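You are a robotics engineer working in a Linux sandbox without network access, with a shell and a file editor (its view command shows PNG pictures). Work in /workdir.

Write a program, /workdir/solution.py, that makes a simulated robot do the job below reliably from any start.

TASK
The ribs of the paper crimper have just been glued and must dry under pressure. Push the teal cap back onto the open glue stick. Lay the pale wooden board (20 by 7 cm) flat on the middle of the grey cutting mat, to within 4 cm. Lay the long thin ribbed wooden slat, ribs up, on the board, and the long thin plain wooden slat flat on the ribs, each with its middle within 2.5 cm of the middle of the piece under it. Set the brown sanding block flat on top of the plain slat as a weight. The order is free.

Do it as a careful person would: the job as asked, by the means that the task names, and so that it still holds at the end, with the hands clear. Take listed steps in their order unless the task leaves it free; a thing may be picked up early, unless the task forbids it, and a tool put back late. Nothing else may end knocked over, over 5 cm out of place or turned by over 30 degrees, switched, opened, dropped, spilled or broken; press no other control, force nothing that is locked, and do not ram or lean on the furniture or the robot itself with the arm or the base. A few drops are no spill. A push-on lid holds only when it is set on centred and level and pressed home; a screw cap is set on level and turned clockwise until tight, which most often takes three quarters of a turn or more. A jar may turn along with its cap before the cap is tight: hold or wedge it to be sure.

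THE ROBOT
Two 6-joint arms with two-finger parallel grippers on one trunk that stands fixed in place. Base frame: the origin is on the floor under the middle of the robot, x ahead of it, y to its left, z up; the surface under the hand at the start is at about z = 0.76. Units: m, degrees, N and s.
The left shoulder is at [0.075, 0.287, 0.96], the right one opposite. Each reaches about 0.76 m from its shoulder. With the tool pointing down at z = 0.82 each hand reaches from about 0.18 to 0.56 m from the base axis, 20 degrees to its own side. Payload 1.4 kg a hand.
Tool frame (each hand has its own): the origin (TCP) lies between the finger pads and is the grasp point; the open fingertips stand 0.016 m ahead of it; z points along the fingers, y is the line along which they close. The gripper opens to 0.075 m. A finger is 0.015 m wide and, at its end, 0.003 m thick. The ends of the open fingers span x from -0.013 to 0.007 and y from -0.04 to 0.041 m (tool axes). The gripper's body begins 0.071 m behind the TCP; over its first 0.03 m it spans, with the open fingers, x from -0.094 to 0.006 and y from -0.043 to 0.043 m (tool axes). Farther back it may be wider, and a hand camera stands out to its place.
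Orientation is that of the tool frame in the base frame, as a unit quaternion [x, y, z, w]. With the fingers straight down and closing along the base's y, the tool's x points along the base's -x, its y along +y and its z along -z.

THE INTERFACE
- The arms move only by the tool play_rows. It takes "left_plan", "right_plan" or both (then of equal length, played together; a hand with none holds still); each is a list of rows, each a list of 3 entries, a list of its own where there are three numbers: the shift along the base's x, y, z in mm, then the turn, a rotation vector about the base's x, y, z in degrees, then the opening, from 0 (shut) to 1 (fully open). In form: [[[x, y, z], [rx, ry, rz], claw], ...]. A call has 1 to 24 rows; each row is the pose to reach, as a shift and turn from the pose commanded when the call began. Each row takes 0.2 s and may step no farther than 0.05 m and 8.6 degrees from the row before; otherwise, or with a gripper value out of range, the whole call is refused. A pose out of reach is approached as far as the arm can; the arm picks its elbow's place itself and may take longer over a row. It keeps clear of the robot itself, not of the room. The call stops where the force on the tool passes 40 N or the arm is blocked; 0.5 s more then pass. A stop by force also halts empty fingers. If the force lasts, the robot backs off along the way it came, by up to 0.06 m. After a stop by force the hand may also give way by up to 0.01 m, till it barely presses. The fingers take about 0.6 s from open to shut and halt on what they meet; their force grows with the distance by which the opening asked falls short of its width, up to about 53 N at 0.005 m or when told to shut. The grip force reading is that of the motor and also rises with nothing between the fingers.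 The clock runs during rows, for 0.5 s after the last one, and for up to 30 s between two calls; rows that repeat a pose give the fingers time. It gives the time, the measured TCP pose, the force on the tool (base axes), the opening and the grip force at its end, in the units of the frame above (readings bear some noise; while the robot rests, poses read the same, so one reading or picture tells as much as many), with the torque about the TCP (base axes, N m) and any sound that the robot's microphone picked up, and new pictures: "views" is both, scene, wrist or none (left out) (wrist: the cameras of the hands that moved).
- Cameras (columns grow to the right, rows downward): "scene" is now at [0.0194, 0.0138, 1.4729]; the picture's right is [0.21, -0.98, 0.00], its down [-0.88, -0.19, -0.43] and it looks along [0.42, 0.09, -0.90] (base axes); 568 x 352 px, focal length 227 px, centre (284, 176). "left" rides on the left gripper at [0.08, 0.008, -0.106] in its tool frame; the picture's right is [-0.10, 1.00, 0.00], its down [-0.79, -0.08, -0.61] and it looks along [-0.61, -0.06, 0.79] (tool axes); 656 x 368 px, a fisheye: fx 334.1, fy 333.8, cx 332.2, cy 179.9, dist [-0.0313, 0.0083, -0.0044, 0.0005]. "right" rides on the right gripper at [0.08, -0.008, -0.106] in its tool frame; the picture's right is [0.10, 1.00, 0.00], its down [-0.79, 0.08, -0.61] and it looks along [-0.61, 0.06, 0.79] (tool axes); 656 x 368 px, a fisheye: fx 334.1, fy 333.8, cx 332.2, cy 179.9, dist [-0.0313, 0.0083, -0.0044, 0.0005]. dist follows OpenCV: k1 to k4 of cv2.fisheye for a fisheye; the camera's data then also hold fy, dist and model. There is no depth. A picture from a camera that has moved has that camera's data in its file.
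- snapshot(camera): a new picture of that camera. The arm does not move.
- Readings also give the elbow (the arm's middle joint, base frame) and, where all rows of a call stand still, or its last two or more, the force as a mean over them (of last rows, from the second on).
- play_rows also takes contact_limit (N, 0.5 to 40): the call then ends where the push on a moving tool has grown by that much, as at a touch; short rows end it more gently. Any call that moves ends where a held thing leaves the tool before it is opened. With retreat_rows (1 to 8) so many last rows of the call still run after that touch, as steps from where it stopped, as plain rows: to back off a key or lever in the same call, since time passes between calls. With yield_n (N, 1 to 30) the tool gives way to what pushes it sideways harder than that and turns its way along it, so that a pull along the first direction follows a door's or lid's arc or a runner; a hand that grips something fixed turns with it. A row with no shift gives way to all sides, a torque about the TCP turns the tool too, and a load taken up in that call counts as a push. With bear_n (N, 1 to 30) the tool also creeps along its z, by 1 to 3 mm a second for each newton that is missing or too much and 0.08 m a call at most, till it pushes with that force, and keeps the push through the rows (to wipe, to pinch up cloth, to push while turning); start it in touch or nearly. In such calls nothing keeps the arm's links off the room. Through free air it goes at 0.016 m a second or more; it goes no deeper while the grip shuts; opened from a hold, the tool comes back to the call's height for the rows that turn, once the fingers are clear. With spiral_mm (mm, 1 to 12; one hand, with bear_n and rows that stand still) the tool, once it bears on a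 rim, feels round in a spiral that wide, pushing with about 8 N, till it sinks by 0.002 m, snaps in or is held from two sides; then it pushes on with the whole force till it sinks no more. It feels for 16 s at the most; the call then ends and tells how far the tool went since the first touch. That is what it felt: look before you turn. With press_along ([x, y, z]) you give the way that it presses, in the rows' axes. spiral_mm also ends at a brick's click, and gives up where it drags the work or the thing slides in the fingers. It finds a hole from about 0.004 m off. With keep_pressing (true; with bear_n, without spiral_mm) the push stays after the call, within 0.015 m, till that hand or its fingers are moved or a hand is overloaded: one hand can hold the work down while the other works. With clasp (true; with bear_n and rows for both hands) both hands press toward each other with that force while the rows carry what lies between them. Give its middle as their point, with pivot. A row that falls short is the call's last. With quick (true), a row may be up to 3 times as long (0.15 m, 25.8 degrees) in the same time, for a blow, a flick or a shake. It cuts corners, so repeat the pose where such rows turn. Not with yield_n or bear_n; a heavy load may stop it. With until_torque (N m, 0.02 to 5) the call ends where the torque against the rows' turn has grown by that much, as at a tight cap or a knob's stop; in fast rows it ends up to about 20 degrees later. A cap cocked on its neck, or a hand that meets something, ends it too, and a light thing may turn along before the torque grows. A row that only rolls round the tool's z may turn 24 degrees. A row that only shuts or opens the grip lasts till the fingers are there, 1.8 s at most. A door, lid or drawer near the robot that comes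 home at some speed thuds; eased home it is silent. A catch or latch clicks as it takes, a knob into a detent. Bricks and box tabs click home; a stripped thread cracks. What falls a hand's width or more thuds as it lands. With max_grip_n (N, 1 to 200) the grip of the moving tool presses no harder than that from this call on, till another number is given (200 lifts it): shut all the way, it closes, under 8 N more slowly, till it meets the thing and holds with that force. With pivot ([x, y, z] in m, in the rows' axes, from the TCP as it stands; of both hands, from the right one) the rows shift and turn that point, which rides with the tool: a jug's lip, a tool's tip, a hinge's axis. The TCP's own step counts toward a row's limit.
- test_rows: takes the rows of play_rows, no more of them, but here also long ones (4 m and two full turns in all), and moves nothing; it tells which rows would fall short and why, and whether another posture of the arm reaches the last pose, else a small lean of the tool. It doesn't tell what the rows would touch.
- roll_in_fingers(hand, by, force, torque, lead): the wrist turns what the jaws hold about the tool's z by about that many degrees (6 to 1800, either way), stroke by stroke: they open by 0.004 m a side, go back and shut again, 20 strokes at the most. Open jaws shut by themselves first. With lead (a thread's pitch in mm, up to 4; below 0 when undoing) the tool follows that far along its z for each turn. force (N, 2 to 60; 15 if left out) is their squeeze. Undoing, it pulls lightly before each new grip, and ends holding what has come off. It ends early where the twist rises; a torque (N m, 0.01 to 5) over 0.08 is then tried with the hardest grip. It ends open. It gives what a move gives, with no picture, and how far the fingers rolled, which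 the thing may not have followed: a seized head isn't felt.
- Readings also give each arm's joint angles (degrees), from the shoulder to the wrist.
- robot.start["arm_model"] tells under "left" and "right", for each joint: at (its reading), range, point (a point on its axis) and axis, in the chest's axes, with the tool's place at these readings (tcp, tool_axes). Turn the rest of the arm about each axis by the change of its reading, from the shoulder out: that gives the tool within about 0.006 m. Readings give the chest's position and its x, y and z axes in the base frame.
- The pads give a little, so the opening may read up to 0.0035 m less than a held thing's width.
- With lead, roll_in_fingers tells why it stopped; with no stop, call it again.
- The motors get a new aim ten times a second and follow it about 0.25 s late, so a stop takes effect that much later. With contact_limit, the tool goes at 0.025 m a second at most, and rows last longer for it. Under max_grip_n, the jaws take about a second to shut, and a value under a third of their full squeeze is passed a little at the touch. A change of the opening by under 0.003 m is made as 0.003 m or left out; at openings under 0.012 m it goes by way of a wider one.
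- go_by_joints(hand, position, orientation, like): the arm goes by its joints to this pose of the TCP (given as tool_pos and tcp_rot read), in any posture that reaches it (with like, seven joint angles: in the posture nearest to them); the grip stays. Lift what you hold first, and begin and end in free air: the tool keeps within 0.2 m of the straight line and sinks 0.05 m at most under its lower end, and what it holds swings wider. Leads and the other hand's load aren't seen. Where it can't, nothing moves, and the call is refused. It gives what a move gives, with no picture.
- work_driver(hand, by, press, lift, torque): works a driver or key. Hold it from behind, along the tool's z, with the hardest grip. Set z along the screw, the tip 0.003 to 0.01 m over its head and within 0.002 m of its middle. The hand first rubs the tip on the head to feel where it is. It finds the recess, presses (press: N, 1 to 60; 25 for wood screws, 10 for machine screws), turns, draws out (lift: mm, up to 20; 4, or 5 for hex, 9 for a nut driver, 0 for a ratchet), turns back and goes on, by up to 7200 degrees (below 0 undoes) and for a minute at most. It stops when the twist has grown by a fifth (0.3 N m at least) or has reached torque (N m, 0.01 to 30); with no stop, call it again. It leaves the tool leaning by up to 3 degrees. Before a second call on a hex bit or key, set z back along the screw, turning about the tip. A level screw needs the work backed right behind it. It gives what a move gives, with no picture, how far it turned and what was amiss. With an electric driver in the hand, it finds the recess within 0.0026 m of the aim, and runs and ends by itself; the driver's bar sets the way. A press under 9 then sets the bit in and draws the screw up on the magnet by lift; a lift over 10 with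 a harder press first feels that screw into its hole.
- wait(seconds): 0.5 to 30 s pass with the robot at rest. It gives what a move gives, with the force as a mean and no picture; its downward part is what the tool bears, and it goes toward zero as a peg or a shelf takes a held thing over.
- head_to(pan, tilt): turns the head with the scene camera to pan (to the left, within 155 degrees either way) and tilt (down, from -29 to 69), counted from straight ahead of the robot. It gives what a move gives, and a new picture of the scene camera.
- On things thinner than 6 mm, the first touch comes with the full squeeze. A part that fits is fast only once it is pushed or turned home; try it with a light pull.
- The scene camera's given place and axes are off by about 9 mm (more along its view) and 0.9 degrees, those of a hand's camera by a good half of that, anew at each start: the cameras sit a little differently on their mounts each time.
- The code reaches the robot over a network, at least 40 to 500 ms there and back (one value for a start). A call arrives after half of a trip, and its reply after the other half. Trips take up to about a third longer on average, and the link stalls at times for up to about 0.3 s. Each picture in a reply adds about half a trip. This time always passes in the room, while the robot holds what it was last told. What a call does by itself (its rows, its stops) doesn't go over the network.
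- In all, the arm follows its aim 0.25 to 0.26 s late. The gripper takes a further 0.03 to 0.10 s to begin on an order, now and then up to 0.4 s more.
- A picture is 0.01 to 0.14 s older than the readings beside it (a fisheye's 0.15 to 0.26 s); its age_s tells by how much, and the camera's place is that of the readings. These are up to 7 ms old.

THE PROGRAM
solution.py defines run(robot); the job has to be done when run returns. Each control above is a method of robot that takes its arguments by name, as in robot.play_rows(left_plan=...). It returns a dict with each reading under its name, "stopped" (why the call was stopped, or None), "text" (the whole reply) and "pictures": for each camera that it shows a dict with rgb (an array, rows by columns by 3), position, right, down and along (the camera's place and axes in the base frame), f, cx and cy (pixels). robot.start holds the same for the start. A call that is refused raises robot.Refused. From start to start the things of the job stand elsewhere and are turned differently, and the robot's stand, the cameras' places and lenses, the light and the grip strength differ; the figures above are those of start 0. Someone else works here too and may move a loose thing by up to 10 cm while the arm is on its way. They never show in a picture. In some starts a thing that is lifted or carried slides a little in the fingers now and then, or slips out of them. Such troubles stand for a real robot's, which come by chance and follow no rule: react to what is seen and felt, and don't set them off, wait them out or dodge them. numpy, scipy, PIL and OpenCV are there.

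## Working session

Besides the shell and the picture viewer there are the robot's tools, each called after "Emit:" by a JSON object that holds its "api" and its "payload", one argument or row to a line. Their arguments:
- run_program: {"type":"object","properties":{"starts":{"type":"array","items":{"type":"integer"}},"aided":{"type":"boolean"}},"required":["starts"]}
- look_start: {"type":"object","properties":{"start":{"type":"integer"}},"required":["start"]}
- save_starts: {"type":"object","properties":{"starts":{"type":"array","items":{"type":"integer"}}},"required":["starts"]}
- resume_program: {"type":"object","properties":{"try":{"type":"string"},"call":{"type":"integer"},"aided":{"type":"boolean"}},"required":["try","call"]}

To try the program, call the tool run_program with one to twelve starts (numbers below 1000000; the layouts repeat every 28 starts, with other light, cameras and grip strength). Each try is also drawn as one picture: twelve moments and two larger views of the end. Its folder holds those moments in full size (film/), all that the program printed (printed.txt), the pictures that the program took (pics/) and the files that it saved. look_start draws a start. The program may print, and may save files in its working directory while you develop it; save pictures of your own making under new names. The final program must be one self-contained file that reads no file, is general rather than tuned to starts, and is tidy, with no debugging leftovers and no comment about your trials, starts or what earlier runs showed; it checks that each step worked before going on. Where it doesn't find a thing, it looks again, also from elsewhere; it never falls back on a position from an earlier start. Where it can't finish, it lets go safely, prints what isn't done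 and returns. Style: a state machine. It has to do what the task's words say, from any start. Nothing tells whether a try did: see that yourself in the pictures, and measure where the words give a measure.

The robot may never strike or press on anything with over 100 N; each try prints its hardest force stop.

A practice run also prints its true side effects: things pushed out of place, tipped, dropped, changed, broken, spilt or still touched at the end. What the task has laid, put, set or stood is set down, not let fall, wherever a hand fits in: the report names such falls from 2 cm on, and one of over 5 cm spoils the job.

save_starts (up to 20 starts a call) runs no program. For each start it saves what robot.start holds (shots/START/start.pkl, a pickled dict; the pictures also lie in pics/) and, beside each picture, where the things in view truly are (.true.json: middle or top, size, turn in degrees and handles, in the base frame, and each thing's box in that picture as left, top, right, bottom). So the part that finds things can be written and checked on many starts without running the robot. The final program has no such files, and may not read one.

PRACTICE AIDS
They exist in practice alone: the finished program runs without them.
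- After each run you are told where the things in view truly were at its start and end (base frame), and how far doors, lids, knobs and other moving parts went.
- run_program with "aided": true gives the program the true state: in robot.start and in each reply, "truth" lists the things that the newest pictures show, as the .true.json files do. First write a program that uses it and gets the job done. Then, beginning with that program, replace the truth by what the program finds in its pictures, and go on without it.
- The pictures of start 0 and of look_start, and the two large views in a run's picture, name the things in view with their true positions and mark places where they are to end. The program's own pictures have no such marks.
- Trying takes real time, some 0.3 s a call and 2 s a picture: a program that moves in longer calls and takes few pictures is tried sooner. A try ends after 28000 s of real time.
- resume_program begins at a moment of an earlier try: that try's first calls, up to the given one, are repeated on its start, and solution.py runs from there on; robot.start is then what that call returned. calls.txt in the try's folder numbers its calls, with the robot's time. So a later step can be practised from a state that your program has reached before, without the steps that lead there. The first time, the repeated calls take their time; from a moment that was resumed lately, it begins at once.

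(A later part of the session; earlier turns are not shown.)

View /tmp/m.png

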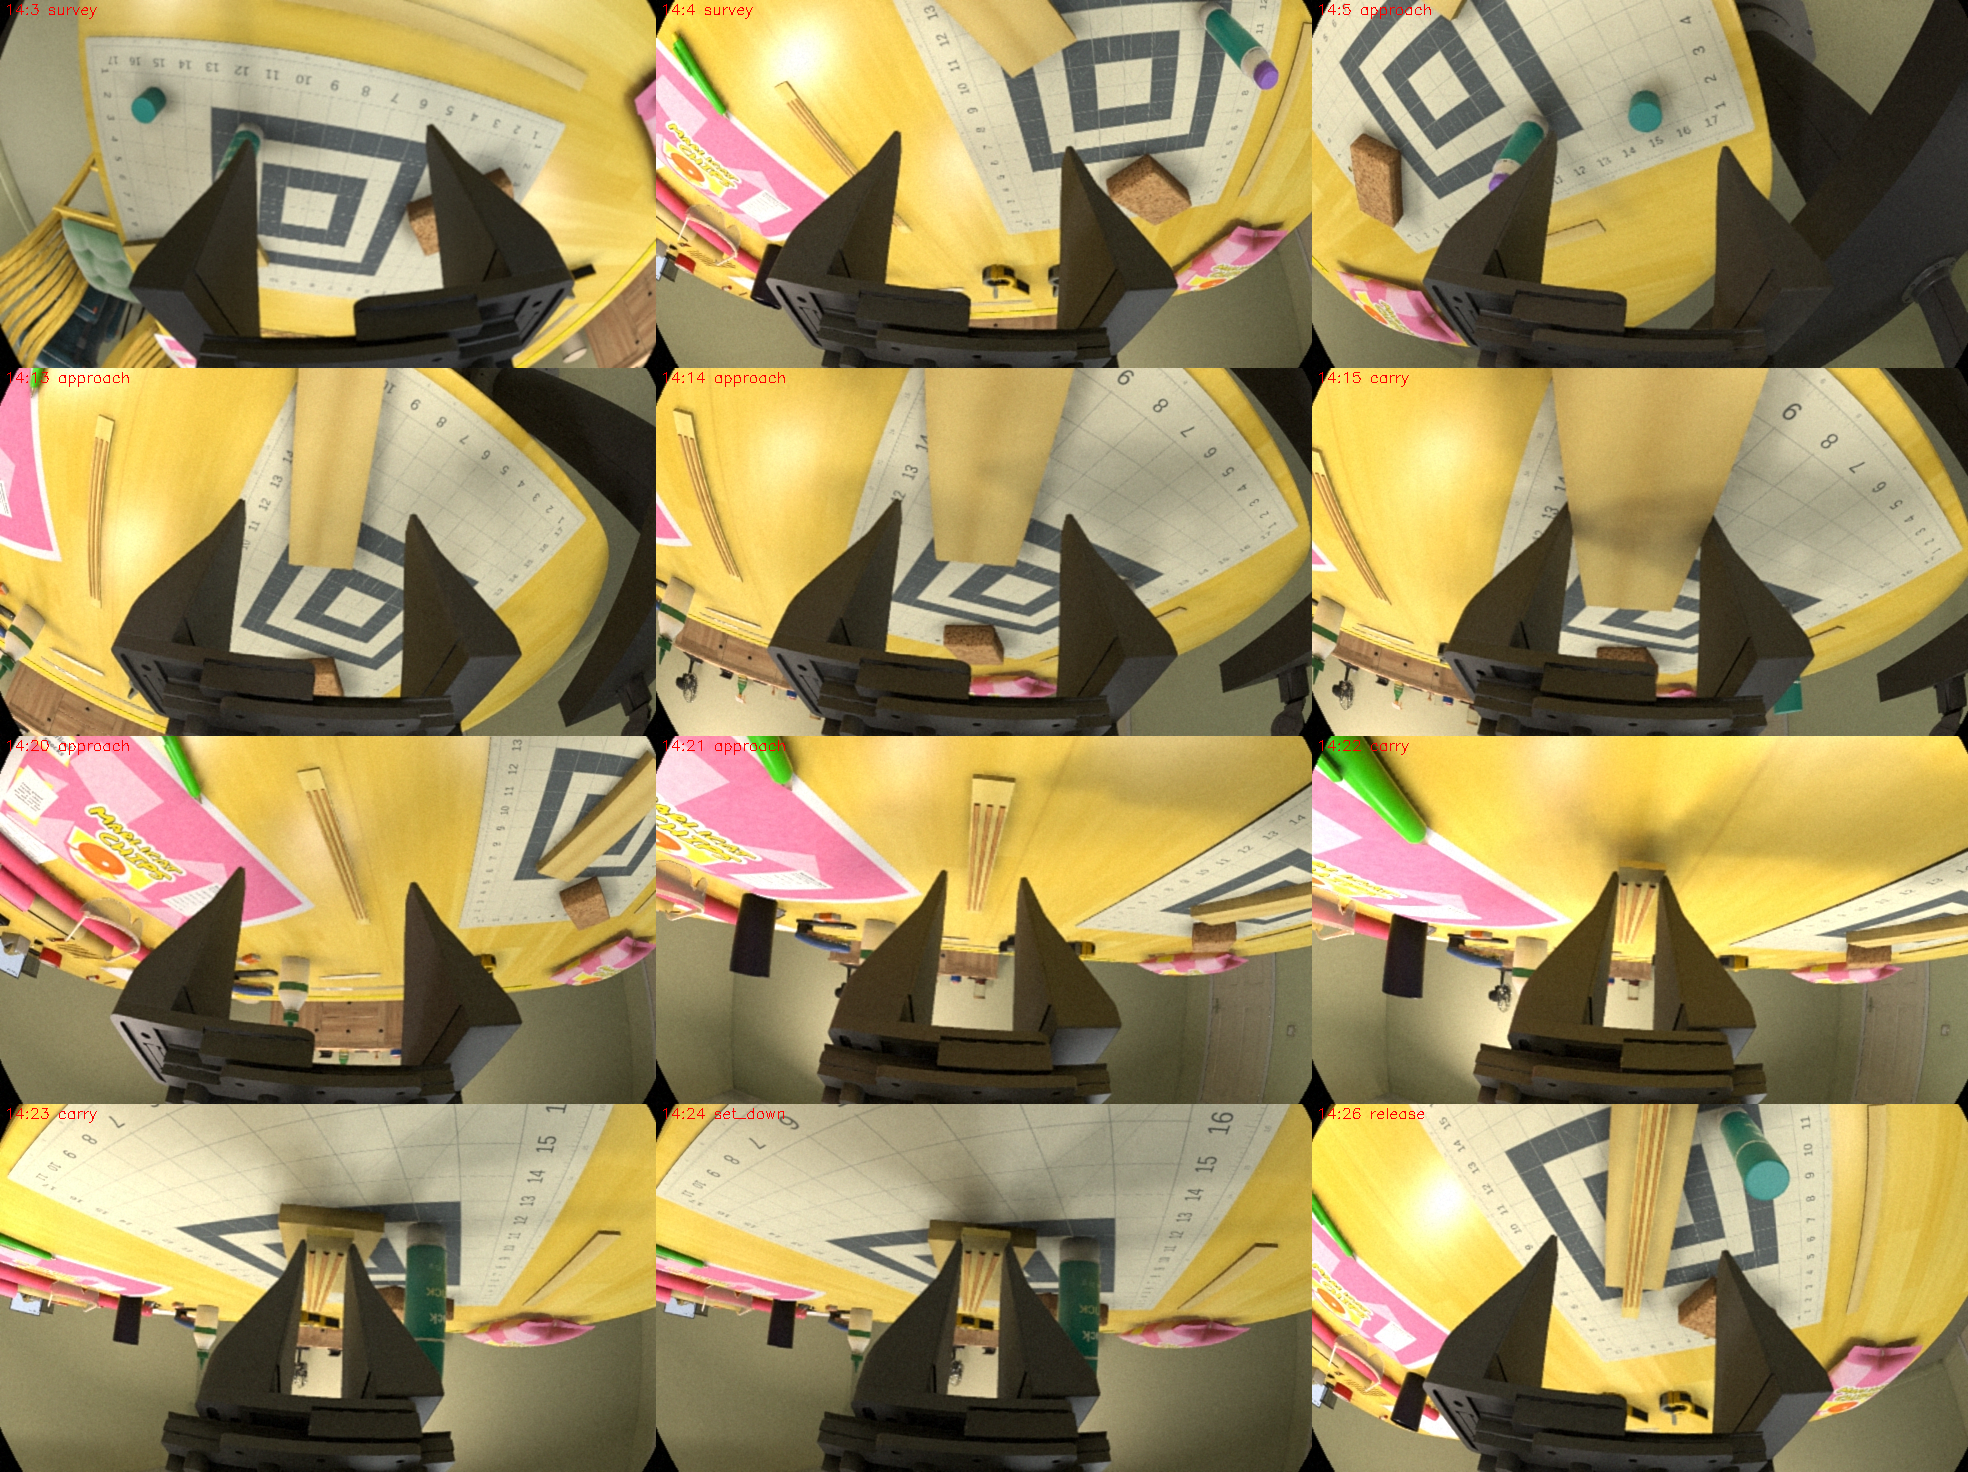

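```bash
cd /workdir && ls -la . src dev runs && wc -l src/*.py dev/*.py && cat src/a_geometry.py src/b_camera.py src/c_0things.py src/c_mat.py
```

```text
.:
total 128
drwxr-xr-x 10 agent agent  4096 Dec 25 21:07 .
drwxr-xr-x 22 root  root   4096 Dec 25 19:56 ..
drwxr-xr-x  2 agent agent  4096 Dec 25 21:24 __pycache__
drwxr-xr-x  2 agent agent  4096 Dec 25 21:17 dev
-rw-r--r--  1 agent agent  2779 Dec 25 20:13 ik.py
-rw-r--r--  1 agent agent  1585 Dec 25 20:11 kin.py
-rw-r--r--  1 agent agent   179 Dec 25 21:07 mk_truth.sh
-rw-r--r--  1 agent agent   587 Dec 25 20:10 mont.py
drwxr-xr-x  3 agent agent  4096 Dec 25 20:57 old
drwxr-xr-x  2 agent agent  4096 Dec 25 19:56 pics
drwxr-xr-x 19 agent agent  4096 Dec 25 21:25 runs
drwxr-xr-x 30 agent agent  4096 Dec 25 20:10 shots
-rw-r--r--  1 agent agent 65870 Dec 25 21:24 solution.py
drwxr-xr-x  2 agent agent  4096 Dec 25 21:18 src
drwxr-xr-x  3 agent agent  4096 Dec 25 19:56 start0
-rw-r--r--  1 agent agent   872 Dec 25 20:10 summ.py

dev:
total 3400
drwxr-xr-x  2 agent agent    4096 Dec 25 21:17 .
drwxr-xr-x 10 agent agent    4096 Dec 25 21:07 ..
-rw-r--r--  1 agent agent     821 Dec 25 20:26 an1.py
-rw-r--r--  1 agent agent    1714 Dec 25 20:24 an2.py
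-rw-r--r--  1 agent agent    1785 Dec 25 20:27 an3.py
-rw-r--r--  1 agent agent    1016 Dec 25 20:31 an4.py
-rw-r--r--  1 agent agent     699 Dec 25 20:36 an5.py
-rw-r--r--  1 agent agent    1535 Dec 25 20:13 base0.py
-rw-r--r--  1 agent agent    4154 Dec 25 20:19 base1.py
-rw-r--r--  1 agent agent 3366875 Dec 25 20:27 d1.pkl
-rw-r--r--  1 agent agent    1601 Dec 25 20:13 e1.py
-rw-r--r--  1 agent agent    1897 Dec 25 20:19 e2.py
-rw-r--r--  1 agent agent    2196 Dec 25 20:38 e3.py
-rw-r--r--  1 agent agent    1463 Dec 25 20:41 e4.py
-rw-r--r--  1 agent agent    2035 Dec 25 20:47 e5.py
-rw-r--r--  1 agent agent     551 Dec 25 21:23 e6.py
-rw-r--r--  1 agent agent    4775 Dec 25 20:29 fing0.py
-rw-r--r--  1 agent agent    6539 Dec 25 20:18 pnp0.py
-rw-r--r--  1 agent agent    4134 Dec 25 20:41 rig0.py
-rw-r--r--  1 agent agent     858 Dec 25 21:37 show.py
-rw-r--r--  1 agent agent    1844 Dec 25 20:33 t_cal.py
-rw-r--r--  1 agent agent    2622 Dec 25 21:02 t_plan.py
-rw-r--r--  1 agent agent    2005 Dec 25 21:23 tracer.py
-rw-r--r--  1 agent agent    3556 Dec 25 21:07 truth_sight.py
-rw-r--r--  1 agent agent    1901 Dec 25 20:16 vis0.py

runs:
total 76
drwxr-xr-x 19 agent agent 4096 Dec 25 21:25 .
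drwxr-xr-x 10 agent agent 4096 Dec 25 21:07 ..
drwxr-xr-x  4 agent agent 4096 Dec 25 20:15 003_start1
drwxr-xr-x  4 agent agent 4096 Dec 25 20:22 004_start21
drwxr-xr-x  4 agent agent 4096 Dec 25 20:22 004_start7
drwxr-xr-x  4 agent agent 4096 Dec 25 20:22 004_start9
drwxr-xr-x  4 agent agent 4096 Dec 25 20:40 005_start1
drwxr-xr-x  4 agent agent 4096 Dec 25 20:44 006_start1
drwxr-xr-x  4 agent agent 4096 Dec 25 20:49 007_start1
drwxr-xr-x  4 agent agent 4096 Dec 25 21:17 008_start9
drwxr-xr-x  4 agent agent 4096 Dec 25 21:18 009_start3
drwxr-xr-x  4 agent agent 4096 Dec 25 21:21 010_start3
drwxr-xr-x  4 agent agent 4096 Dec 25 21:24 011_start2
drwxr-xr-x  4 agent agent 4096 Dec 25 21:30 012_start0
drwxr-xr-x  4 agent agent 4096 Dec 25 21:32 012_start14
drwxr-xr-x  4 agent agent 4096 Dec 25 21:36 012_start21
drwxr-xr-x  4 agent agent 4096 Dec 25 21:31 012_start25
drwxr-xr-x  4 agent agent 4096 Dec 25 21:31 012_start3
drwxr-xr-x  4 agent agent 4096 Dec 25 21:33 012_start8

src:
total 76
drwxr-xr-x  2 agent agent  4096 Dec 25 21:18 .
drwxr-xr-x 10 agent agent  4096 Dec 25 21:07 ..
-rw-r--r--  1 agent agent  3809 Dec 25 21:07 a_geometry.py
-rw-r--r--  1 agent agent  7052 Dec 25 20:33 b_camera.py
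-rw-r--r--  1 agent agent  3366 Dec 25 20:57 c_0things.py
-rw-r--r--  1 agent agent  5084 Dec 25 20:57 c_mat.py
-rw-r--r--  1 agent agent  9927 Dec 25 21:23 d_arm.py
-rw-r--r--  1 agent agent 15690 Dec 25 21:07 e_planning.py
-rw-r--r--  1 agent agent  3900 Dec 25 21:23 f_motion.py
-rw-r--r--  1 agent agent 11481 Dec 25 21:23 h_job.py
   135 src/a_geometry.py
   152 src/b_camera.py
    91 src/c_0things.py
    95 src/c_mat.py
   188 src/d_arm.py
   312 src/e_planning.py
    83 src/f_motion.py
   282 src/h_job.py
    15 dev/an1.py
    34 dev/an2.py
    27 dev/an3.py
    19 dev/an4.py
    14 dev/an5.py
    25 dev/base0.py
    69 dev/base1.py
    22 dev/e1.py
    31 dev/e2.py
    30 dev/e3.py
    24 dev/e4.py
    30 dev/e5.py
    10 dev/e6.py
    75 dev/fing0.py
   112 dev/pnp0.py
    62 dev/rig0.py
    12 dev/show.py
    27 dev/t_cal.py
    38 dev/t_plan.py
    34 dev/tracer.py
    47 dev/truth_sight.py
    34 dev/vis0.py
  2129 total
import itertools
from dataclasses import dataclass, replace
from enum import Enum, auto
from functools import cached_property

import cv2
import numpy as np
from scipy.spatial.transform import Rotation

X, Y, Z = np.eye(3)

# ---------------------------------------------------------------- geometry
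# Metres and degrees. Rotations and poses may be stacked along leading axes.


def turn(axis, degrees):
    """Rotation matrix about a unit axis."""
    x, y, z = axis
    cross = np.array([[0, -z, y], [z, 0, -x], [-y, x, 0]])
    angle = np.radians(degrees)[..., None, None]
    return np.eye(3) + np.sin(angle) * cross + (1 - np.cos(angle)) * (cross @ cross)


def from_rotvec(degrees):
    return Rotation.from_rotvec(np.radians(degrees)).as_matrix()


def to_rotvec(matrix):
    return np.degrees(Rotation.from_matrix(matrix).as_rotvec())


def transpose(matrix):
    return np.swapaxes(matrix, -1, -2)


def rotate(matrix, vector):
    return (matrix @ np.asarray(vector)[..., None])[..., 0]


def norm(vectors):
    return np.linalg.norm(vectors, axis=-1)


def unit(vectors):
    return vectors / (norm(vectors)[..., None] + 1e-12)


def heading(degrees):
    """Level unit vector."""
    return turn(Z, degrees)[..., 0]


def bearing(vector):
    return np.degrees(np.arctan2(vector[..., 1], vector[..., 0]))


def wrap(degrees, period=360):
    return (degrees + period / 2) % period - period / 2


def combinations(*values):
    """Every combination of the values, as rows."""
    return np.array(list(itertools.product(*values)), float)


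def tool_axes(yaw, tilt, lean=0.0):
    """Fingers down, tipped by `tilt` toward the heading `yaw`, closing across that heading."""
    return turn(Z, yaw) @ turn(X, lean) @ turn(Y, -tilt) @ np.diag([-1.0, 1.0, -1.0])


def tool_angles(axes):
    """Yaw, tilt and lean of a tool."""
    yaw, lean, pitch = Rotation.from_matrix(axes @ np.diag([-1.0, 1.0, -1.0])).as_euler("ZXY", degrees=True)
    return np.array([yaw, -pitch, lean])


@dataclass(frozen=True, eq=False)
class Pose:
    p: np.ndarray
    R: np.ndarray

    def __matmul__(self, other):
        return Pose(self.p + rotate(self.R, other.p), self.R @ other.R)

    def __getitem__(self, index):
        shape = np.broadcast_shapes(self.p.shape[:-1], self.R.shape[:-2])
        return Pose(np.broadcast_to(self.p, shape + (3,))[index], np.broadcast_to(self.R, shape + (3, 3))[index])

    def then(self, pose):
        """These stacked poses and one more."""
        return Pose(np.r_[self.p, [pose.p]], np.r_[self.R, [pose.R]])

    def inverse(self):
        return Pose(-rotate(transpose(self.R), self.p), transpose(self.R))

    def apply(self, points):
        return np.asarray(points) @ transpose(self.R) + (self.p if self.p.ndim == 1 else self.p[..., None, :])

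    def shifted(self, shift):
        return Pose(self.p + shift, self.R)

    def turned(self, axis, degrees):
        """Turned about one of its own axes."""
        return Pose(self.p, self.R @ turn(axis, degrees))

    def nudged(self, step):
        """Moved by a shift and a rotation vector in the parent's axes."""
        return Pose(self.p + step[..., :3], from_rotvec(step[..., 3:6]) @ self.R)

    def minus(self, other):
        return np.concatenate([self.p - other.p, to_rotvec(self.R @ transpose(other.R))], -1)

    @property
    def yaw(self):
        return bearing(self.R[..., 0])


def level_pose(x, y, z, yaw):
    return Pose(np.array([x, y, z], float), turn(Z, yaw))


def apart(a, b):
    """Level distance between two poses."""
    return norm((a.p - b.p)[..., :2])


def jacobian(function, x, steps):
    value = function(x)
    columns = [(function(x + e) - value) / h for e, h in zip(np.diag(steps), steps)]
    return value, np.stack(columns, -1)


POSE_STEPS = np.array([1e-5] * 3 + [1e-3] * 3)


# ---------------------------------------------------------------- pictures

class View:
    """One picture with its lens and its camera's pose."""

    def __init__(self, picture):
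        axes = np.array([picture["right"], picture["down"], picture["along"]]).T
        self.pose = Pose(np.array(picture["position"], float), Rotation.from_matrix(axes).as_matrix())
        self.focal = np.array([picture["f"], picture.get("fy", picture["f"])], float)
        self.centre = np.array([picture["cx"], picture["cy"]], float) - 0.5
        self.fisheye = picture.get("dist")
        self.rgb = cv2.GaussianBlur(np.asarray(picture["rgb"], np.float32), (0, 0), 0.6)
        red, green, blue = cv2.split(self.rgb)
        self.light = (red + green + blue) / 3
        self.yellow = (red + green - 2 * blue) / (red + green + 20)
        self.hidden = np.zeros(self.light.shape, np.float32)

    def _distort(self, angle):
        k, square = self.fisheye, angle * angle
        return 1 + square * (k[0] + square * (k[1] + square * (k[2] + square * k[3])))

    def project(self, points, pose=None):
        pose = pose or self.pose
        local = (np.asarray(points) - pose.p) @ pose.R
        if self.fisheye is None:
            return local[..., :2] / np.maximum(local[..., 2:], 1e-3) * self.focal + self.centre
        radius = np.hypot(local[..., 0], local[..., 1]) + 1e-12
        angle = np.minimum(np.arctan2(radius, local[..., 2]), 1.6)
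        return local[..., :2] * (angle * self._distort(angle) / radius)[..., None] * self.focal + self.centre

    def rays(self, pixels):
        flat = (np.asarray(pixels, float) - self.centre) / self.focal
        if self.fisheye is None:
            return unit(np.concatenate([flat, np.ones_like(flat[..., :1])], -1)) @ self.pose.R.T
        radius = np.linalg.norm(flat, axis=-1, keepdims=True) + 1e-12
        angle = radius
        for _ in range(5):
            angle = radius / self._distort(angle)
        return np.concatenate([flat * np.sin(angle) / radius, np.cos(angle)], -1) @ self.pose.R.T

    def at_height(self, pixels, z):
        """Where the pixels' rays meet a level plane."""
        rays = self.rays(pixels)
        return self.pose.p + rays * ((z - self.pose.p[2]) / np.minimum(rays[..., 2:], -1e-3))

    def sample(self, image, pixels, outside=0.0):
        shape = pixels.shape[:-1]
        count = int(np.prod(shape))
        grid = np.zeros((max(1, -(-count // 1024)) * 1024, 2), np.float32)
        grid[:count] = pixels.reshape(-1, 2)
        values = cv2.remap(image, grid.reshape(-1, 1024, 2), None, cv2.INTER_LINEAR,
                           borderMode=cv2.BORDER_CONSTANT, borderValue=(outside,) * 4)
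        return values.reshape((-1,) + image.shape[2:])[:count].reshape(shape + image.shape[2:])

    def shows(self, pixels):
        return self.sample(self.hidden, pixels, outside=1.0) < 0.01

    def hide(self, outline, margin):
        """Marks the convex hull of these pixels as covered."""
        hull = cv2.convexHull(np.clip(outline, -3000, 3000).round().astype(np.int32))
        cv2.fillConvexPoly(self.hidden, hull, 1.0)
        cv2.polylines(self.hidden, [hull], True, 1.0, 2 * margin)


def plane_grid(frame, half_x, half_y, step):
    """Points of a frame's xy plane; columns run along its x, rows along its y."""
    xs, ys = (step * np.arange(-round(half / step), round(half / step) + 1) for half in (half_x, half_y))
    x, y = np.meshgrid(xs, ys)
    return frame.apply(np.stack([x, y, np.zeros_like(x)], -1))


def image_normals(view, points, tangents, outward, pose=None):
    """Pixels of points on an edge, its normals in the picture, and pixels per mm along them."""
    pixels = view.project(points, pose)
    along = unit(view.project(points + 1e-3 * tangents, pose) - pixels)
    normals = np.stack([-along[:, 1], along[:, 0]], 1)
    scale = ((view.project(points + 1e-3 * outward, pose) - pixels) * normals).sum(1)
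    return pixels, normals * np.where(scale < 0, -1, 1)[:, None], abs(scale)


class Profiles:
    """Short scan lines across expected edges."""

    STEP = 0.5
    SPAN = 4

    def __init__(self, view, pixels, normals, radius):
        self.view, self.pixels, self.normals = view, pixels, normals
        offsets = np.arange(-radius - self.SPAN * self.STEP, radius + (self.SPAN + 0.5) * self.STEP, self.STEP)
        self.offsets = offsets[self.SPAN:-self.SPAN]
        line = pixels[:, None] + offsets[:, None] * normals[:, None]
        sideways = np.stack([-normals[:, 1], normals[:, 0]], 1)[:, None]
        self.grid = np.stack([line + k * sideways for k in (-1.5, 0, 1.5)])
        shown = view.shows(line)
        self.shown = self.at(shown, -4) & self.at(shown, 0) & self.at(shown, 4)

    def read(self, image):
        return self.view.sample(image, self.grid).mean(0)

    def at(self, values, shift):
        return values[:, self.SPAN + shift:values.shape[1] - self.SPAN + shift]

    def rise(self, values):
        return (self.at(values, 4) + self.at(values, 2) - self.at(values, -2) - self.at(values, -4)) / 2

    def dip(self, values):
        return np.minimum(self.at(values, 4), self.at(values, -4)) - self.at(values, 0)

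    def peaks(self, response):
        """The best peak on each line; a response of 1 is the least that counts."""
        response = np.where(self.shown, response, 0)
        best = np.clip(response.argmax(1), 1, response.shape[1] - 2)
        before, top, after = (response[np.arange(len(best)), best + k] for k in (-1, 0, 1))
        found = (top > 1) & (top >= np.maximum(before, after)) & (np.minimum(before, after) > 0)
        fine = np.clip((before - after) / (2 * np.minimum(before - 2 * top + after, -1e-6)), -0.5, 0.5)
        return found, self.pixels + self.normals * (self.offsets[best] + self.STEP * fine)[:, None]


@dataclass
class Fit:
    x: np.ndarray
    information: np.ndarray
    agreeing: int
    expected: int

    @property
    def share(self):
        return self.agreeing / max(self.expected, 1)


def fit_edges(match, x, prior, steps, radii, noise=1.5):
    """Robust least squares on edges.

    match(x, radius) gives a function from x to the misses of the matched edge points in pixels,
    their weights, and how many points should have been matched. `prior` is the information
    matrix that holds x near zero.
    """
    fit = Fit(x, np.zeros_like(prior), 0, 0)
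    for radius in radii:
        misses, weights, expected = match(x, radius)
        if len(weights) < 4:
            return Fit(x, np.zeros_like(prior), 0, expected)
        miss, slope = jacobian(misses, x, steps)
        for cut in np.maximum(radius * np.array([1.5, 1.0, 0.7, 0.5]), 1.2):
            weight = weights * np.clip(1 - (miss / cut) ** 2, 0, 1) ** 2 / noise ** 2
            information = slope.T @ (slope * weight[:, None])
            step = -np.linalg.solve(information + prior, slope.T @ (weight * miss) + prior @ x)
            x, miss = x + step, miss + slope @ step
        fit = Fit(x, information, int((abs(miss) < 1.0).sum()), expected)
    return fit


# ---------------------------------------------------------------- things

TABLE_TOP = 0.760
MAT_TOP = 0.762
MAT_HALF = np.array([0.161, 0.237])


@dataclass(frozen=True, eq=False)
class Thing:
    """A box or an upright cylinder. Its pose is the middle of its underside, x along its length."""

    name: str
    length: float
    width: float
    height: float
    tips_at: float
    opening: float
    squeeze: float
    pose: Pose = None

    def at(self, pose):
        return replace(self, pose=pose)

    @property
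    def round(self):
        return self.length == self.width

    @property
    def half(self):
        return np.array([self.length, self.width]) / 2

    @property
    def bottom(self):
        return self.pose.p[2]

    @property
    def top(self):
        return self.bottom + self.height

    @cached_property
    def cloud(self):
        """Points that fill the underside, in the thing's own frame."""
        if self.round:
            return heading(np.arange(0, 360, 30)) * self.width / 2
        return combinations(*(np.linspace(-half, half, 2 + int(half / 0.008)) for half in self.half), [0])

    @cached_property
    def corners(self):
        flat = self.cloud if self.round else combinations((-1, 1), (-1, 1), [0]) * [*self.half, 0]
        return np.r_[flat, flat + self.height * Z]

    def gap(self, points):
        """Level distance of points from the outline, below zero inside it."""
        local = abs((points - self.pose.p) @ self.pose.R[:, :2])
        if self.round:
            return norm(local) - self.width / 2
        beyond = local - self.half
        return norm(np.maximum(beyond, 0)) + np.minimum(beyond.max(-1), 0)

    def gap_to(self, other):
        return min(self.gap(other.pose.apply(other.cloud)).min(), other.gap(self.pose.apply(self.cloud)).min())

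    def hides(self, eye, points, margin=0.002):
        """Whether the thing stands between the eye and each of the points."""
        to_local = self.pose.inverse()
        start = to_local.apply(eye) - self.height / 2 * Z
        ray = to_local.apply(points) - self.height / 2 * Z - start + 1e-9
        half = np.array([*self.half, self.height / 2]) + [margin, margin, 0]
        near, far = (-np.sign(ray) * half - start) / ray, (np.sign(ray) * half - start) / ray
        return np.maximum(near.max(-1), 0) < np.minimum(far.min(-1), 0.998)


BOARD = Thing("board", 0.2, 0.06, 0.012, tips_at=0.002, opening=0.075, squeeze=50)
RIBBED = Thing("ribbed slat", 0.292, 0.02, 0.005, tips_at=0.0, opening=0.032, squeeze=50)
PLAIN = Thing("plain slat", 0.292, 0.02, 0.003, tips_at=0.0, opening=0.032, squeeze=50)
BLOCK = Thing("sanding block", 0.11, 0.062, 0.03, tips_at=0.005, opening=0.075, squeeze=40)
CAP = Thing("cap", 0.025, 0.025, 0.024, tips_at=0.007, opening=0.045, squeeze=30)
STICK = Thing("glue stick", 0.025, 0.025, 0.094, tips_at=0.06, opening=0.045, squeeze=20)
STACK = (BOARD, RIBBED, PLAIN, BLOCK)
THINGS = STACK + (STICK, CAP)

# Heights on the glue stick: the cap's rim when it is home, the top of the neck, the top of the glue.
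SEAT, NECK, TIP = 0.070, 0.081, 0.089


def ground_under(mat, thing):
    """Height of the mat where the thing reaches onto it, else of the table."""
    local = mat.inverse().apply(thing.pose.apply(thing.cloud))
    return MAT_TOP if (abs(local[:, :2]) < MAT_HALF).all(1).mean() > 0.25 else TABLE_TOP


# ---------------------------------------------------------------- the mat as a landmark

INCH = 0.0254
SQUARE_EDGE, MAT_EDGE, GRID_LINE = range(3)


def mat_marks():
    """Points, normals (toward the lighter or yellower side) and kinds of the mat's edges and lines."""
    marks = []
    frames = [((k * INCH, k * INCH), (-1) ** k, SQUARE_EDGE) for k in (1, 2, 3, 4)] + [(MAT_HALF, 1, MAT_EDGE)]
    for across, along, i in ((X, Y, 0), (Y, X, 1)):
        for (half, polarity, kind), side in itertools.product(frames, (1, -1)):
            for s in np.arange(0.004 - half[1 - i], half[1 - i] - 0.003, 0.005):
                marks.append((side * half[i] * across + s * along, side * polarity * across, kind))
        lines, cells = ((5, 8), (8, 5))[i]
        for line, cell in itertools.product(range(-lines, lines + 1), np.arange(-cells, cells) + 0.5):
            if max(abs(line), abs(cell)) > 4:
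                marks += [(INCH * (line * across + (cell + s) * along), across, GRID_LINE) for s in (-0.2, 0.2)]
    return tuple(np.array(column) for column in zip(*marks))


MARK_POINTS, MARK_NORMALS, MARK_KINDS = mat_marks()


def mat_evidence(view):
    """Per pixel: looks like the mat's ground, like its dark print, like the table."""
    shown = view.hidden < 0.5
    bright = cv2.dilate(view.light * shown, np.ones((41, 41), np.uint8))
    relative = view.light / (cv2.GaussianBlur(bright, (0, 0), 12) + 1)
    classes = [(view.yellow < 0.3) & (relative > 0.72),
               (view.yellow < 0.08) & (relative < 0.62) & (relative > 0.2),
               view.yellow > 0.42]
    return (np.stack(classes, -1) & shown[..., None]).astype(np.float32)


def search_mat(view, guess, reach, yaws, scales, step=0.004):
    """Coarse search round a guess; gives the pose at which the mat appears, and its apparent scale."""
    radius = np.hypot(*MAT_HALF) if max(abs(yaw) for yaw in yaws) > 15 else MAT_HALF + 0.025
    half = np.broadcast_to(radius, 2)
    ground = plane_grid(guess, *(half + reach), step)
    evidence = view.sample(mat_evidence(view), view.project(ground))
    best = (-np.inf,)
    for yaw, scale in itertools.product(yaws, scales):
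        local = abs(plane_grid(level_pose(0, 0, 0, -yaw), *half, step)[..., :2]) / scale
        ring = local.max(-1) // INCH
        dark, inside = (ring == 1) | (ring == 3), (local < MAT_HALF).all(-1)
        rim = (local < MAT_HALF + 0.025).all(-1) & ~inside
        template = np.stack([np.select([dark, ring < 4, inside, rim], [-2, 1, 0.3, -0.5]),
                             np.select([dark, inside], [2, -2]),
                             np.select([inside, rim], [-0.3, 0.5])], -1).astype(np.float32)
        _, score, _, (column, row) = cv2.minMaxLoc(cv2.matchTemplate(evidence, template, cv2.TM_CCORR))
        if score > best[0]:
            middle = ground[row + template.shape[0] // 2, column + template.shape[1] // 2]
            best = (score, Pose(middle, guess.R @ turn(Z, yaw)), scale)
    return best[1:]


def register(view, mat, covariance, search, things):
    """Fits the camera's pose to the mat; the fit's x is the step from view.pose."""
    points, outward = mat.apply(MARK_POINTS), MARK_NORMALS @ mat.R.T
    tangents = np.cross(outward, Z)
    uncovered = ~np.any([thing.hides(view.pose.p, points, 0.005) for thing in things], 0)
    start = np.zeros(6)
    if search:
        apparent, scale = search_mat(view, mat, 0.08, (-6, -3, 0, 3, 6), (0.9, 0.95, 1, 1.05, 1.1))
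        relative = apparent.inverse() @ view.pose
        start = (mat @ Pose(relative.p / scale, relative.R)).minus(view.pose)

    def match(x, radius):
        pixels, normals, scale = image_normals(view, points, tangents, outward, view.pose.nudged(x))
        spacing = scale * INCH * 1000
        resolved = np.where(MARK_KINDS == GRID_LINE, (spacing > 12) & (radius <= 3), spacing > 4)
        usable = view.shows(pixels) & uncovered & resolved
        if not usable.any():
            return None, [], 0
        kinds, normals = MARK_KINDS[usable, None], normals[usable]
        scan = Profiles(view, pixels[usable], normals, radius)
        light, yellow = scan.read(view.light), scan.read(view.yellow)
        level = np.percentile(light, 90, axis=1, keepdims=True) + 10
        grey = [scan.at(yellow, k) < 0.33 for k in (-4, 0, 4)]
        response = np.select([kinds == SQUARE_EDGE, kinds == MAT_EDGE],
                             [scan.rise(light) / level / 0.15 * (grey[0] & grey[2]), scan.rise(yellow) / 0.12 * grey[0]],
                             scan.dip(light) / level / 0.015 * grey[1])
        found, edges = scan.peaks(response * (abs(scan.offsets) < np.maximum(0.85 * spacing[usable, None], 2)))
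        matched = points[usable][found]

        def misses(y):
            return ((view.project(matched, view.pose.nudged(y)) - edges[found]) * normals[found]).sum(1)

        return misses, np.array([1.0, 0.3, 0.7])[kinds[found, 0]], int((kinds != GRID_LINE).sum())

    radii = (12, 8, 5, 3, 2) if search else (6, 3, 2)
    return fit_edges(match, start, np.linalg.inv(covariance), POSE_STEPS, radii)
```

```bash
cd /workdir && cat src/d_arm.py src/f_motion.py
```

```text
# ---------------------------------------------------------------- arms and hands

UPPER_ARM, FOREARM, WRIST, HAND, CRANK, SHOULDER = 0.264, np.array([0.245, 0.0, 0.06]), 0.074, 0.1663, 0.044, 0.02
MOVING_JOINTS = [0, 1, 3, 4, 5, 6]
JOINT_LAG = np.array([0.2, 0.62, 0.5, 0.55, 0.35, 0.4])
JOINT_STIFFNESS = np.array([80, 80, 80, 12, 10, 10])
STRAIGHT_ELBOW = 19
HAND_WEIGHT_AT = np.array([-0.04, 0, -0.1])
FULL_OPENING = 0.075
# Outline of a finger as its hand's camera sees it: x, distance outside the pad, z.
FINGER_OUTLINE = np.array([[8.3, 23.5, -57.5], [7.6, 6.1, -14.2], [7.1, 1.7, 12.9],
                           [5.0, 0, 15.7], [-6.4, 0, 16.1], [-36.1, 0, -23.0]]) / 1000
FINGER_ROOT = np.array([[9, 0, -70], [9, 30, -70], [-72, 0, -70], [-72, 30, -70]]) / 1000
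FINGERTIP = np.array([0.0, 0.0, 0.014])


def on_finger(points, side, opening):
    return (points + [0, opening / 2, 0]) * [1, side, 1]


class Arm:
    """An arm's kinematics, with the errors of its readings learnt from pictures of the mat.

    The learnt state: joint offsets (6), give under weight (6), shift of the base (3), turn of
    the camera about the fingertips (3), and a small pose error (6) that only holds nearby.
    """

    SPREAD = np.r_[1.5, 2.5, 2.5, 3.5, 2, 3, 1e-3, 1, 1.5, 2, 2, 1e-3, [0.015] * 3, [0.25] * 3, [6e-4] * 3, [0.1] * 3]
    USUAL = np.r_[np.zeros(6), 0, 1.4, 1.5, 3.0, 5.0, 0, np.zeros(12)]
    NEARBY = slice(18, 24)

    def __init__(self, name, start):
        model = start["arm_model"][name]
        self.name, self.side = name, 1 if name == "left" else -1
        self.base = np.array(start["chest position"]) + [*model["point"][0][:2], model["point"][1][2]]
        self.limits = np.array(model["range"])[MOVING_JOINTS]
        self.state, self.covariance = self.USUAL.copy(), np.diag(self.SPREAD ** 2)
        self.joints = None
        self.read(start)
        self.aim, self.claw = self.joints, 1.0
        self.mount = self.forward(self.joints).inverse() @ View(start["pictures"][name]).pose
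        self.mount_information = np.diag(1 / np.array([0.005] * 3 + [0.35] * 3) ** 2)
        self.finger_fits = 0
        self.calibrated = False

    def read(self, reply):
        rotation = Rotation.from_quat(reply[f"{self.name}_tcp_rot"]).as_matrix()
        joints = self.inverse(Pose(np.array(reply[f"{self.name}_tool_pos"]), rotation))
        told = np.array(reply[f"{self.name}_joint angles"])[MOVING_JOINTS]
        if abs(joints - told).max() > 1:
            joints = told
        if self.joints is not None:
            self._forget(np.exp(-np.linalg.norm(joints - self.joints) / 25))
        self.joints = joints
        self.opening = reply[f"{self.name}_opening"]
        self.force = np.array(reply[f"{self.name}_wrist_force"])

    def _forget(self, kept):
        factor = np.ones(len(self.state))
        factor[self.NEARBY] = kept
        self.state = self.state * factor
        self.covariance = self.covariance * np.outer(factor, factor) + np.diag((1 - factor ** 2) * self.SPREAD ** 2)

    def chain(self, joints):
        """The tool's pose, and a point on each joint's axis with that axis."""
        side = self.side
        links = [(np.zeros(3), -side * Z, 0), (SHOULDER * X, Y, 0), (UPPER_ARM * Z, Y, 90),
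                 (FOREARM, Y, 0), (WRIST * X, side * Z, 90), (np.zeros(3), -side * X, 0)]
        p, R, points, axes = self.base, np.eye(3), [], []
        for k, (link, axis, zero) in enumerate(links):
            p, R = p + R @ link, R @ turn(axis, joints[..., k] - zero)
            points.append(p + np.zeros(R.shape[:-1]))
            axes.append(R @ axis)
        return Pose(p + R @ [HAND, 0, -CRANK], R @ turn(Y, 90)), np.stack(points, -2), np.stack(axes, -2)

    def forward(self, joints):
        return self.chain(joints)[0]

    def inverse(self, pose):
        """Joint angles for a pose; beyond its reach the elbow is straight."""
        wrist = pose.p - pose.R @ [CRANK, 0, HAND] - self.base
        swing = bearing(wrist)
        R = turn(Z, -swing) @ pose.R
        pitch = 90 - np.degrees(np.arctan2(R[..., 0, 2], -R[..., 2, 2]))
        yaw = np.degrees(np.arcsin(np.clip(R[..., 1, 2], -1, 1)))
        R = turn(Z, -yaw) @ turn(Y, -pitch) @ R
        roll = np.degrees(np.arctan2(R[..., 1, 0], -R[..., 2, 0]))
        out = norm(wrist[..., :2]) - SHOULDER - WRIST * np.cos(np.radians(pitch))
        up = wrist[..., 2] + WRIST * np.sin(np.radians(pitch))
        forearm = norm(FOREARM)
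        bend = np.arccos(np.clip((out ** 2 + up ** 2 - UPPER_ARM ** 2 - forearm ** 2) / (2 * UPPER_ARM * forearm), -1, 1))
        shoulder = np.degrees(np.arctan2(out, up) - np.arctan2(forearm * np.sin(bend), UPPER_ARM + forearm * np.cos(bend)))
        elbow = np.degrees(bend + np.arctan2(FOREARM[2], FOREARM[0]))
        return np.stack([-self.side * swing, shoulder, elbow, pitch + 90 - shoulder - elbow,
                         90 + self.side * yaw, -self.side * roll], -1)

    def _joint_errors(self, joints, state):
        tool, points, axes = self.chain(joints)
        lever = (tool.p + tool.R @ HAND_WEIGHT_AT)[..., None, :] - points
        return state[:6] + state[6:12] * np.cross(lever, axes)[..., 2]

    def true_pose(self, joints, state=None):
        state = self.state if state is None else state
        tool = self.forward(joints + self._joint_errors(joints, state))
        return tool.shifted(state[12:15]).nudged(state[self.NEARBY])

    @property
    def pose(self):
        return self.true_pose(self.joints)

    def joints_for(self, pose):
        """Joint readings that put the tool truly at this pose, and the degrees left to their limits."""
        true = self.inverse(pose.nudged(-self.state[self.NEARBY]).shifted(-self.state[12:15]))
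        joints = true - self._joint_errors(true - self.state[:6], self.state)
        spare = np.minimum(joints - self.limits[:, 0], self.limits[:, 1] - joints).min(-1)
        return joints, np.minimum(spare, (np.minimum(true, joints)[..., 2] - STRAIGHT_ELBOW) / 2)

    def camera_in_tool(self, state=None):
        twist = from_rotvec((self.state if state is None else state)[15:18])
        return Pose(FINGERTIP - twist @ FINGERTIP, twist) @ self.mount

    def camera_pose(self, state=None):
        return self.true_pose(self.joints, state) @ self.camera_in_tool(state)

    def fit_fingers(self, view):
        """Finds where the camera sits on the hand from the outline of the empty fingers."""
        points, tangents, outward = [], [], []
        for side in (1, -1):
            corners = on_finger(FINGER_OUTLINE, side, self.opening)
            for a, b, count in zip(corners, corners[1:], (10, 12, 3, 6, 14)):
                points += [a + (b - a) * (k + 0.5) / count for k in range(count)]
                tangents += [unit(b - a)] * count
                outward += [side * unit(np.cross(a - self.mount.p, b - a))] * count
        points, tangents, outward = np.array(points), np.array(tangents), np.array(outward)
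        start = np.zeros(6)
        if not self.finger_fits:
            dark = np.clip((85 - view.light) / 35, 0, 1)
            normals = image_normals(view, points, tangents, outward, self.mount)[1]
            for step, count, gap in ((0.002, 8, 4.0), (0.0007, 3, 2.0)):
                shifts = start[:3] + step * np.array(list(itertools.product(range(-count, count + 1), repeat=3)))
                pixels = view.project(points - shifts[:, None], self.mount)
                score = view.sample(dark, pixels - gap * normals) - view.sample(dark, pixels + gap * normals)
                start[:3] = shifts[score.sum(1).argmax()]

        def match(x, radius):
            pixels, normals, _ = image_normals(view, points, tangents, outward, self.mount.nudged(x))
            scan = Profiles(view, pixels, normals, radius)
            light = scan.read(view.light)
            found, edges = scan.peaks(scan.rise(light) / 40 * (scan.at(light, -4) < 85))
            return (lambda y: ((view.project(points[found], self.mount.nudged(y)) - edges[found]) * normals[found]).sum(1),
                    np.ones(found.sum()), len(points))

        fit = fit_edges(match, start, self.mount_information, POSE_STEPS, (4, 3, 2), noise=1.0)
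        if fit.share > 0.5:
            self.mount = self.mount.nudged(fit.x)
            self.mount_information = self.mount_information + fit.information
            self.finger_fits += 1
        return fit

    def hide_hand(self, view):
        camera = self.camera_in_tool()
        for side in (1, -1):
            for part in (FINGER_OUTLINE[1:], np.r_[FINGER_OUTLINE[[0, 1, 5]], FINGER_ROOT]):
                view.hide(view.project(on_finger(part, side, self.opening), camera), 2)
        body = [(x, y, z) for x in (-0.094, 0.006) for y in (-0.06, 0.06) for z in (-0.06, -0.1)]
        view.hide(view.project(body, camera), 2)

    def learn(self, view, mat, things):
        """Sets the view's pose from the readings and the mat, and improves the arm's model by it."""
        for search in (False, True) if self.calibrated else (True,):
            view.pose = expected = self.camera_pose()
            steps = self.SPREAD * 1e-2
            slope = jacobian(lambda state: self.camera_pose(state).minus(expected), self.state, steps)[1]
            covariance = slope @ self.covariance @ slope.T + np.diag(np.array([2e-4] * 3 + [0.04] * 3) ** 2)
            fit = register(view, mat, covariance, search, things)
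            if fit.agreeing >= (60 if search else 25) and fit.share > 0.3:
                precision = np.linalg.inv(covariance)
                gain = self.covariance @ slope.T @ precision
                self.state = self.state + gain @ fit.x
                self.covariance = self.covariance - gain @ (covariance - np.linalg.inv(precision + fit.information)) @ gain.T
                view.pose = expected.nudged(fit.x)
                self.calibrated = True
                break
        return fit




# ---------------------------------------------------------------- moving

FAST, CAREFUL, SLOW = 0.022, 0.012, 0.003
PARKED = {"left": Pose(np.array([0.22, 0.44, 1.0]), tool_axes(30, 10)),
          "right": Pose(np.array([0.25, -0.34, 1.02]), tool_axes(-5, 10))}


class Driver:
    """Moves the arms, keeping track of what each was last told."""

    def __init__(self, robot, arms):
        self.robot, self.arms = robot, arms
        self.heard = ""

    def read(self, reply):
        for arm in self.arms:
            arm.read(reply)
        self.heard += str(reply.get("heard") or "")

    def play(self, arm, aims, **options):
        steps = arm.forward(np.array(aims)).minus(arm.forward(arm.aim))
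        rows = [[(1000 * step[:3]).tolist(), step[3:].tolist(), float(arm.claw)] for step in steps]
        reply = self.robot.play_rows(**{f"{arm.name}_plan": rows}, views="none", **options)
        self.read(reply)
        arm.aim = aims[-1]
        if reply["stopped"] or "out of reach" in reply["text"]:
            arm.aim = arm.joints
            raise Trouble(f"the {arm.name} arm was stopped: {reply['stopped'] or 'out of reach'}")

    def follow(self, arm, poses, pace):
        """Goes through stacked tool poses at `pace` m a row, easing in and out and leading the joints' friction."""
        path = np.vstack([arm.joints, arm.joints_for(poses)[0]])
        tools = arm.forward(path)
        steps = tools[1:].minus(tools[:-1])
        marks = np.r_[0, np.cumsum(np.maximum(norm(steps[:, :3]) / pace, norm(steps[:, 3:]) / min(3.8, 800 * pace)))]
        calls = int(marks[-1] // 22) + 1
        u = np.linspace(0, 1, max(3, int(marks[-1] / calls) + 2))[1:]
        for call in range(calls):
            times = marks[-1] * (call + u - 0.6 * np.sin(2 * np.pi * u) / (2 * np.pi)) / calls
            aims, lead, before = [], arm.aim - arm.joints, arm.joints
            for joints in np.stack([np.interp(times, marks, column) for column in path.T], 1):
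                lead, before = np.clip(lead + 5 * (joints - before), -JOINT_LAG, JOINT_LAG), joints
                aims.append(joints + lead)
            self.play(arm, aims + aims[-1:])

    def line(self, arm, goal, pace):
        start = arm.pose
        self.follow(arm, start.nudged(np.linspace(0, 1, 13)[1:, None] * goal.minus(start)), pace)

    def push(self, arm, shift):
        """Shifts the aim, wherever the tool gets to."""
        aim = arm.inverse(arm.forward(arm.aim).shifted(shift))
        self.play(arm, [(arm.aim + aim) / 2, aim, aim])

    def press(self, arm, pose, more):
        """Presses straight down by some newtons more, and keeps the tool over the pose."""
        tool, points, axes = arm.chain(arm.joints)
        give = np.degrees(np.cross(axes, tool.p - points) @ (-more * Z) / JOINT_STIFFNESS)
        drift = arm.joints - arm.joints_for(pose.shifted((arm.pose.p[2] - pose.p[2]) * Z))[0]
        aim = arm.aim + give - 0.6 * drift
        self.play(arm, [(arm.aim + aim) / 2, aim, aim])

    def relax(self, arm):
        """Takes back a push."""
        aim = arm.joints + np.clip(arm.aim - arm.joints, -JOINT_LAG, JOINT_LAG)
        self.play(arm, [arm.aim + (aim - arm.aim) * u for u in (0.3, 0.6, 1, 1)])

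    def touch_down(self, arm, goal, deepest):
        """Lowers the hand to the goal and on, till it is held up; gives how far over the goal that is."""
        depth = 0.003
        self.line(arm, goal.shifted(-depth * Z), SLOW)
        while arm.pose.p[2] - goal.p[2] + depth < 0.002:
            if depth > deepest:
                raise Trouble("the hand finds nothing to rest on")
            self.push(arm, -0.002 * Z)
            depth += 0.002
        return arm.pose.p[2] - goal.p[2]

    def grip(self, arm, opening, squeeze=None):
        arm.claw = min(opening / FULL_OPENING, 1.0)
        self.play(arm, [arm.aim] * 3, **({"max_grip_n": squeeze} if squeeze else {}))
```

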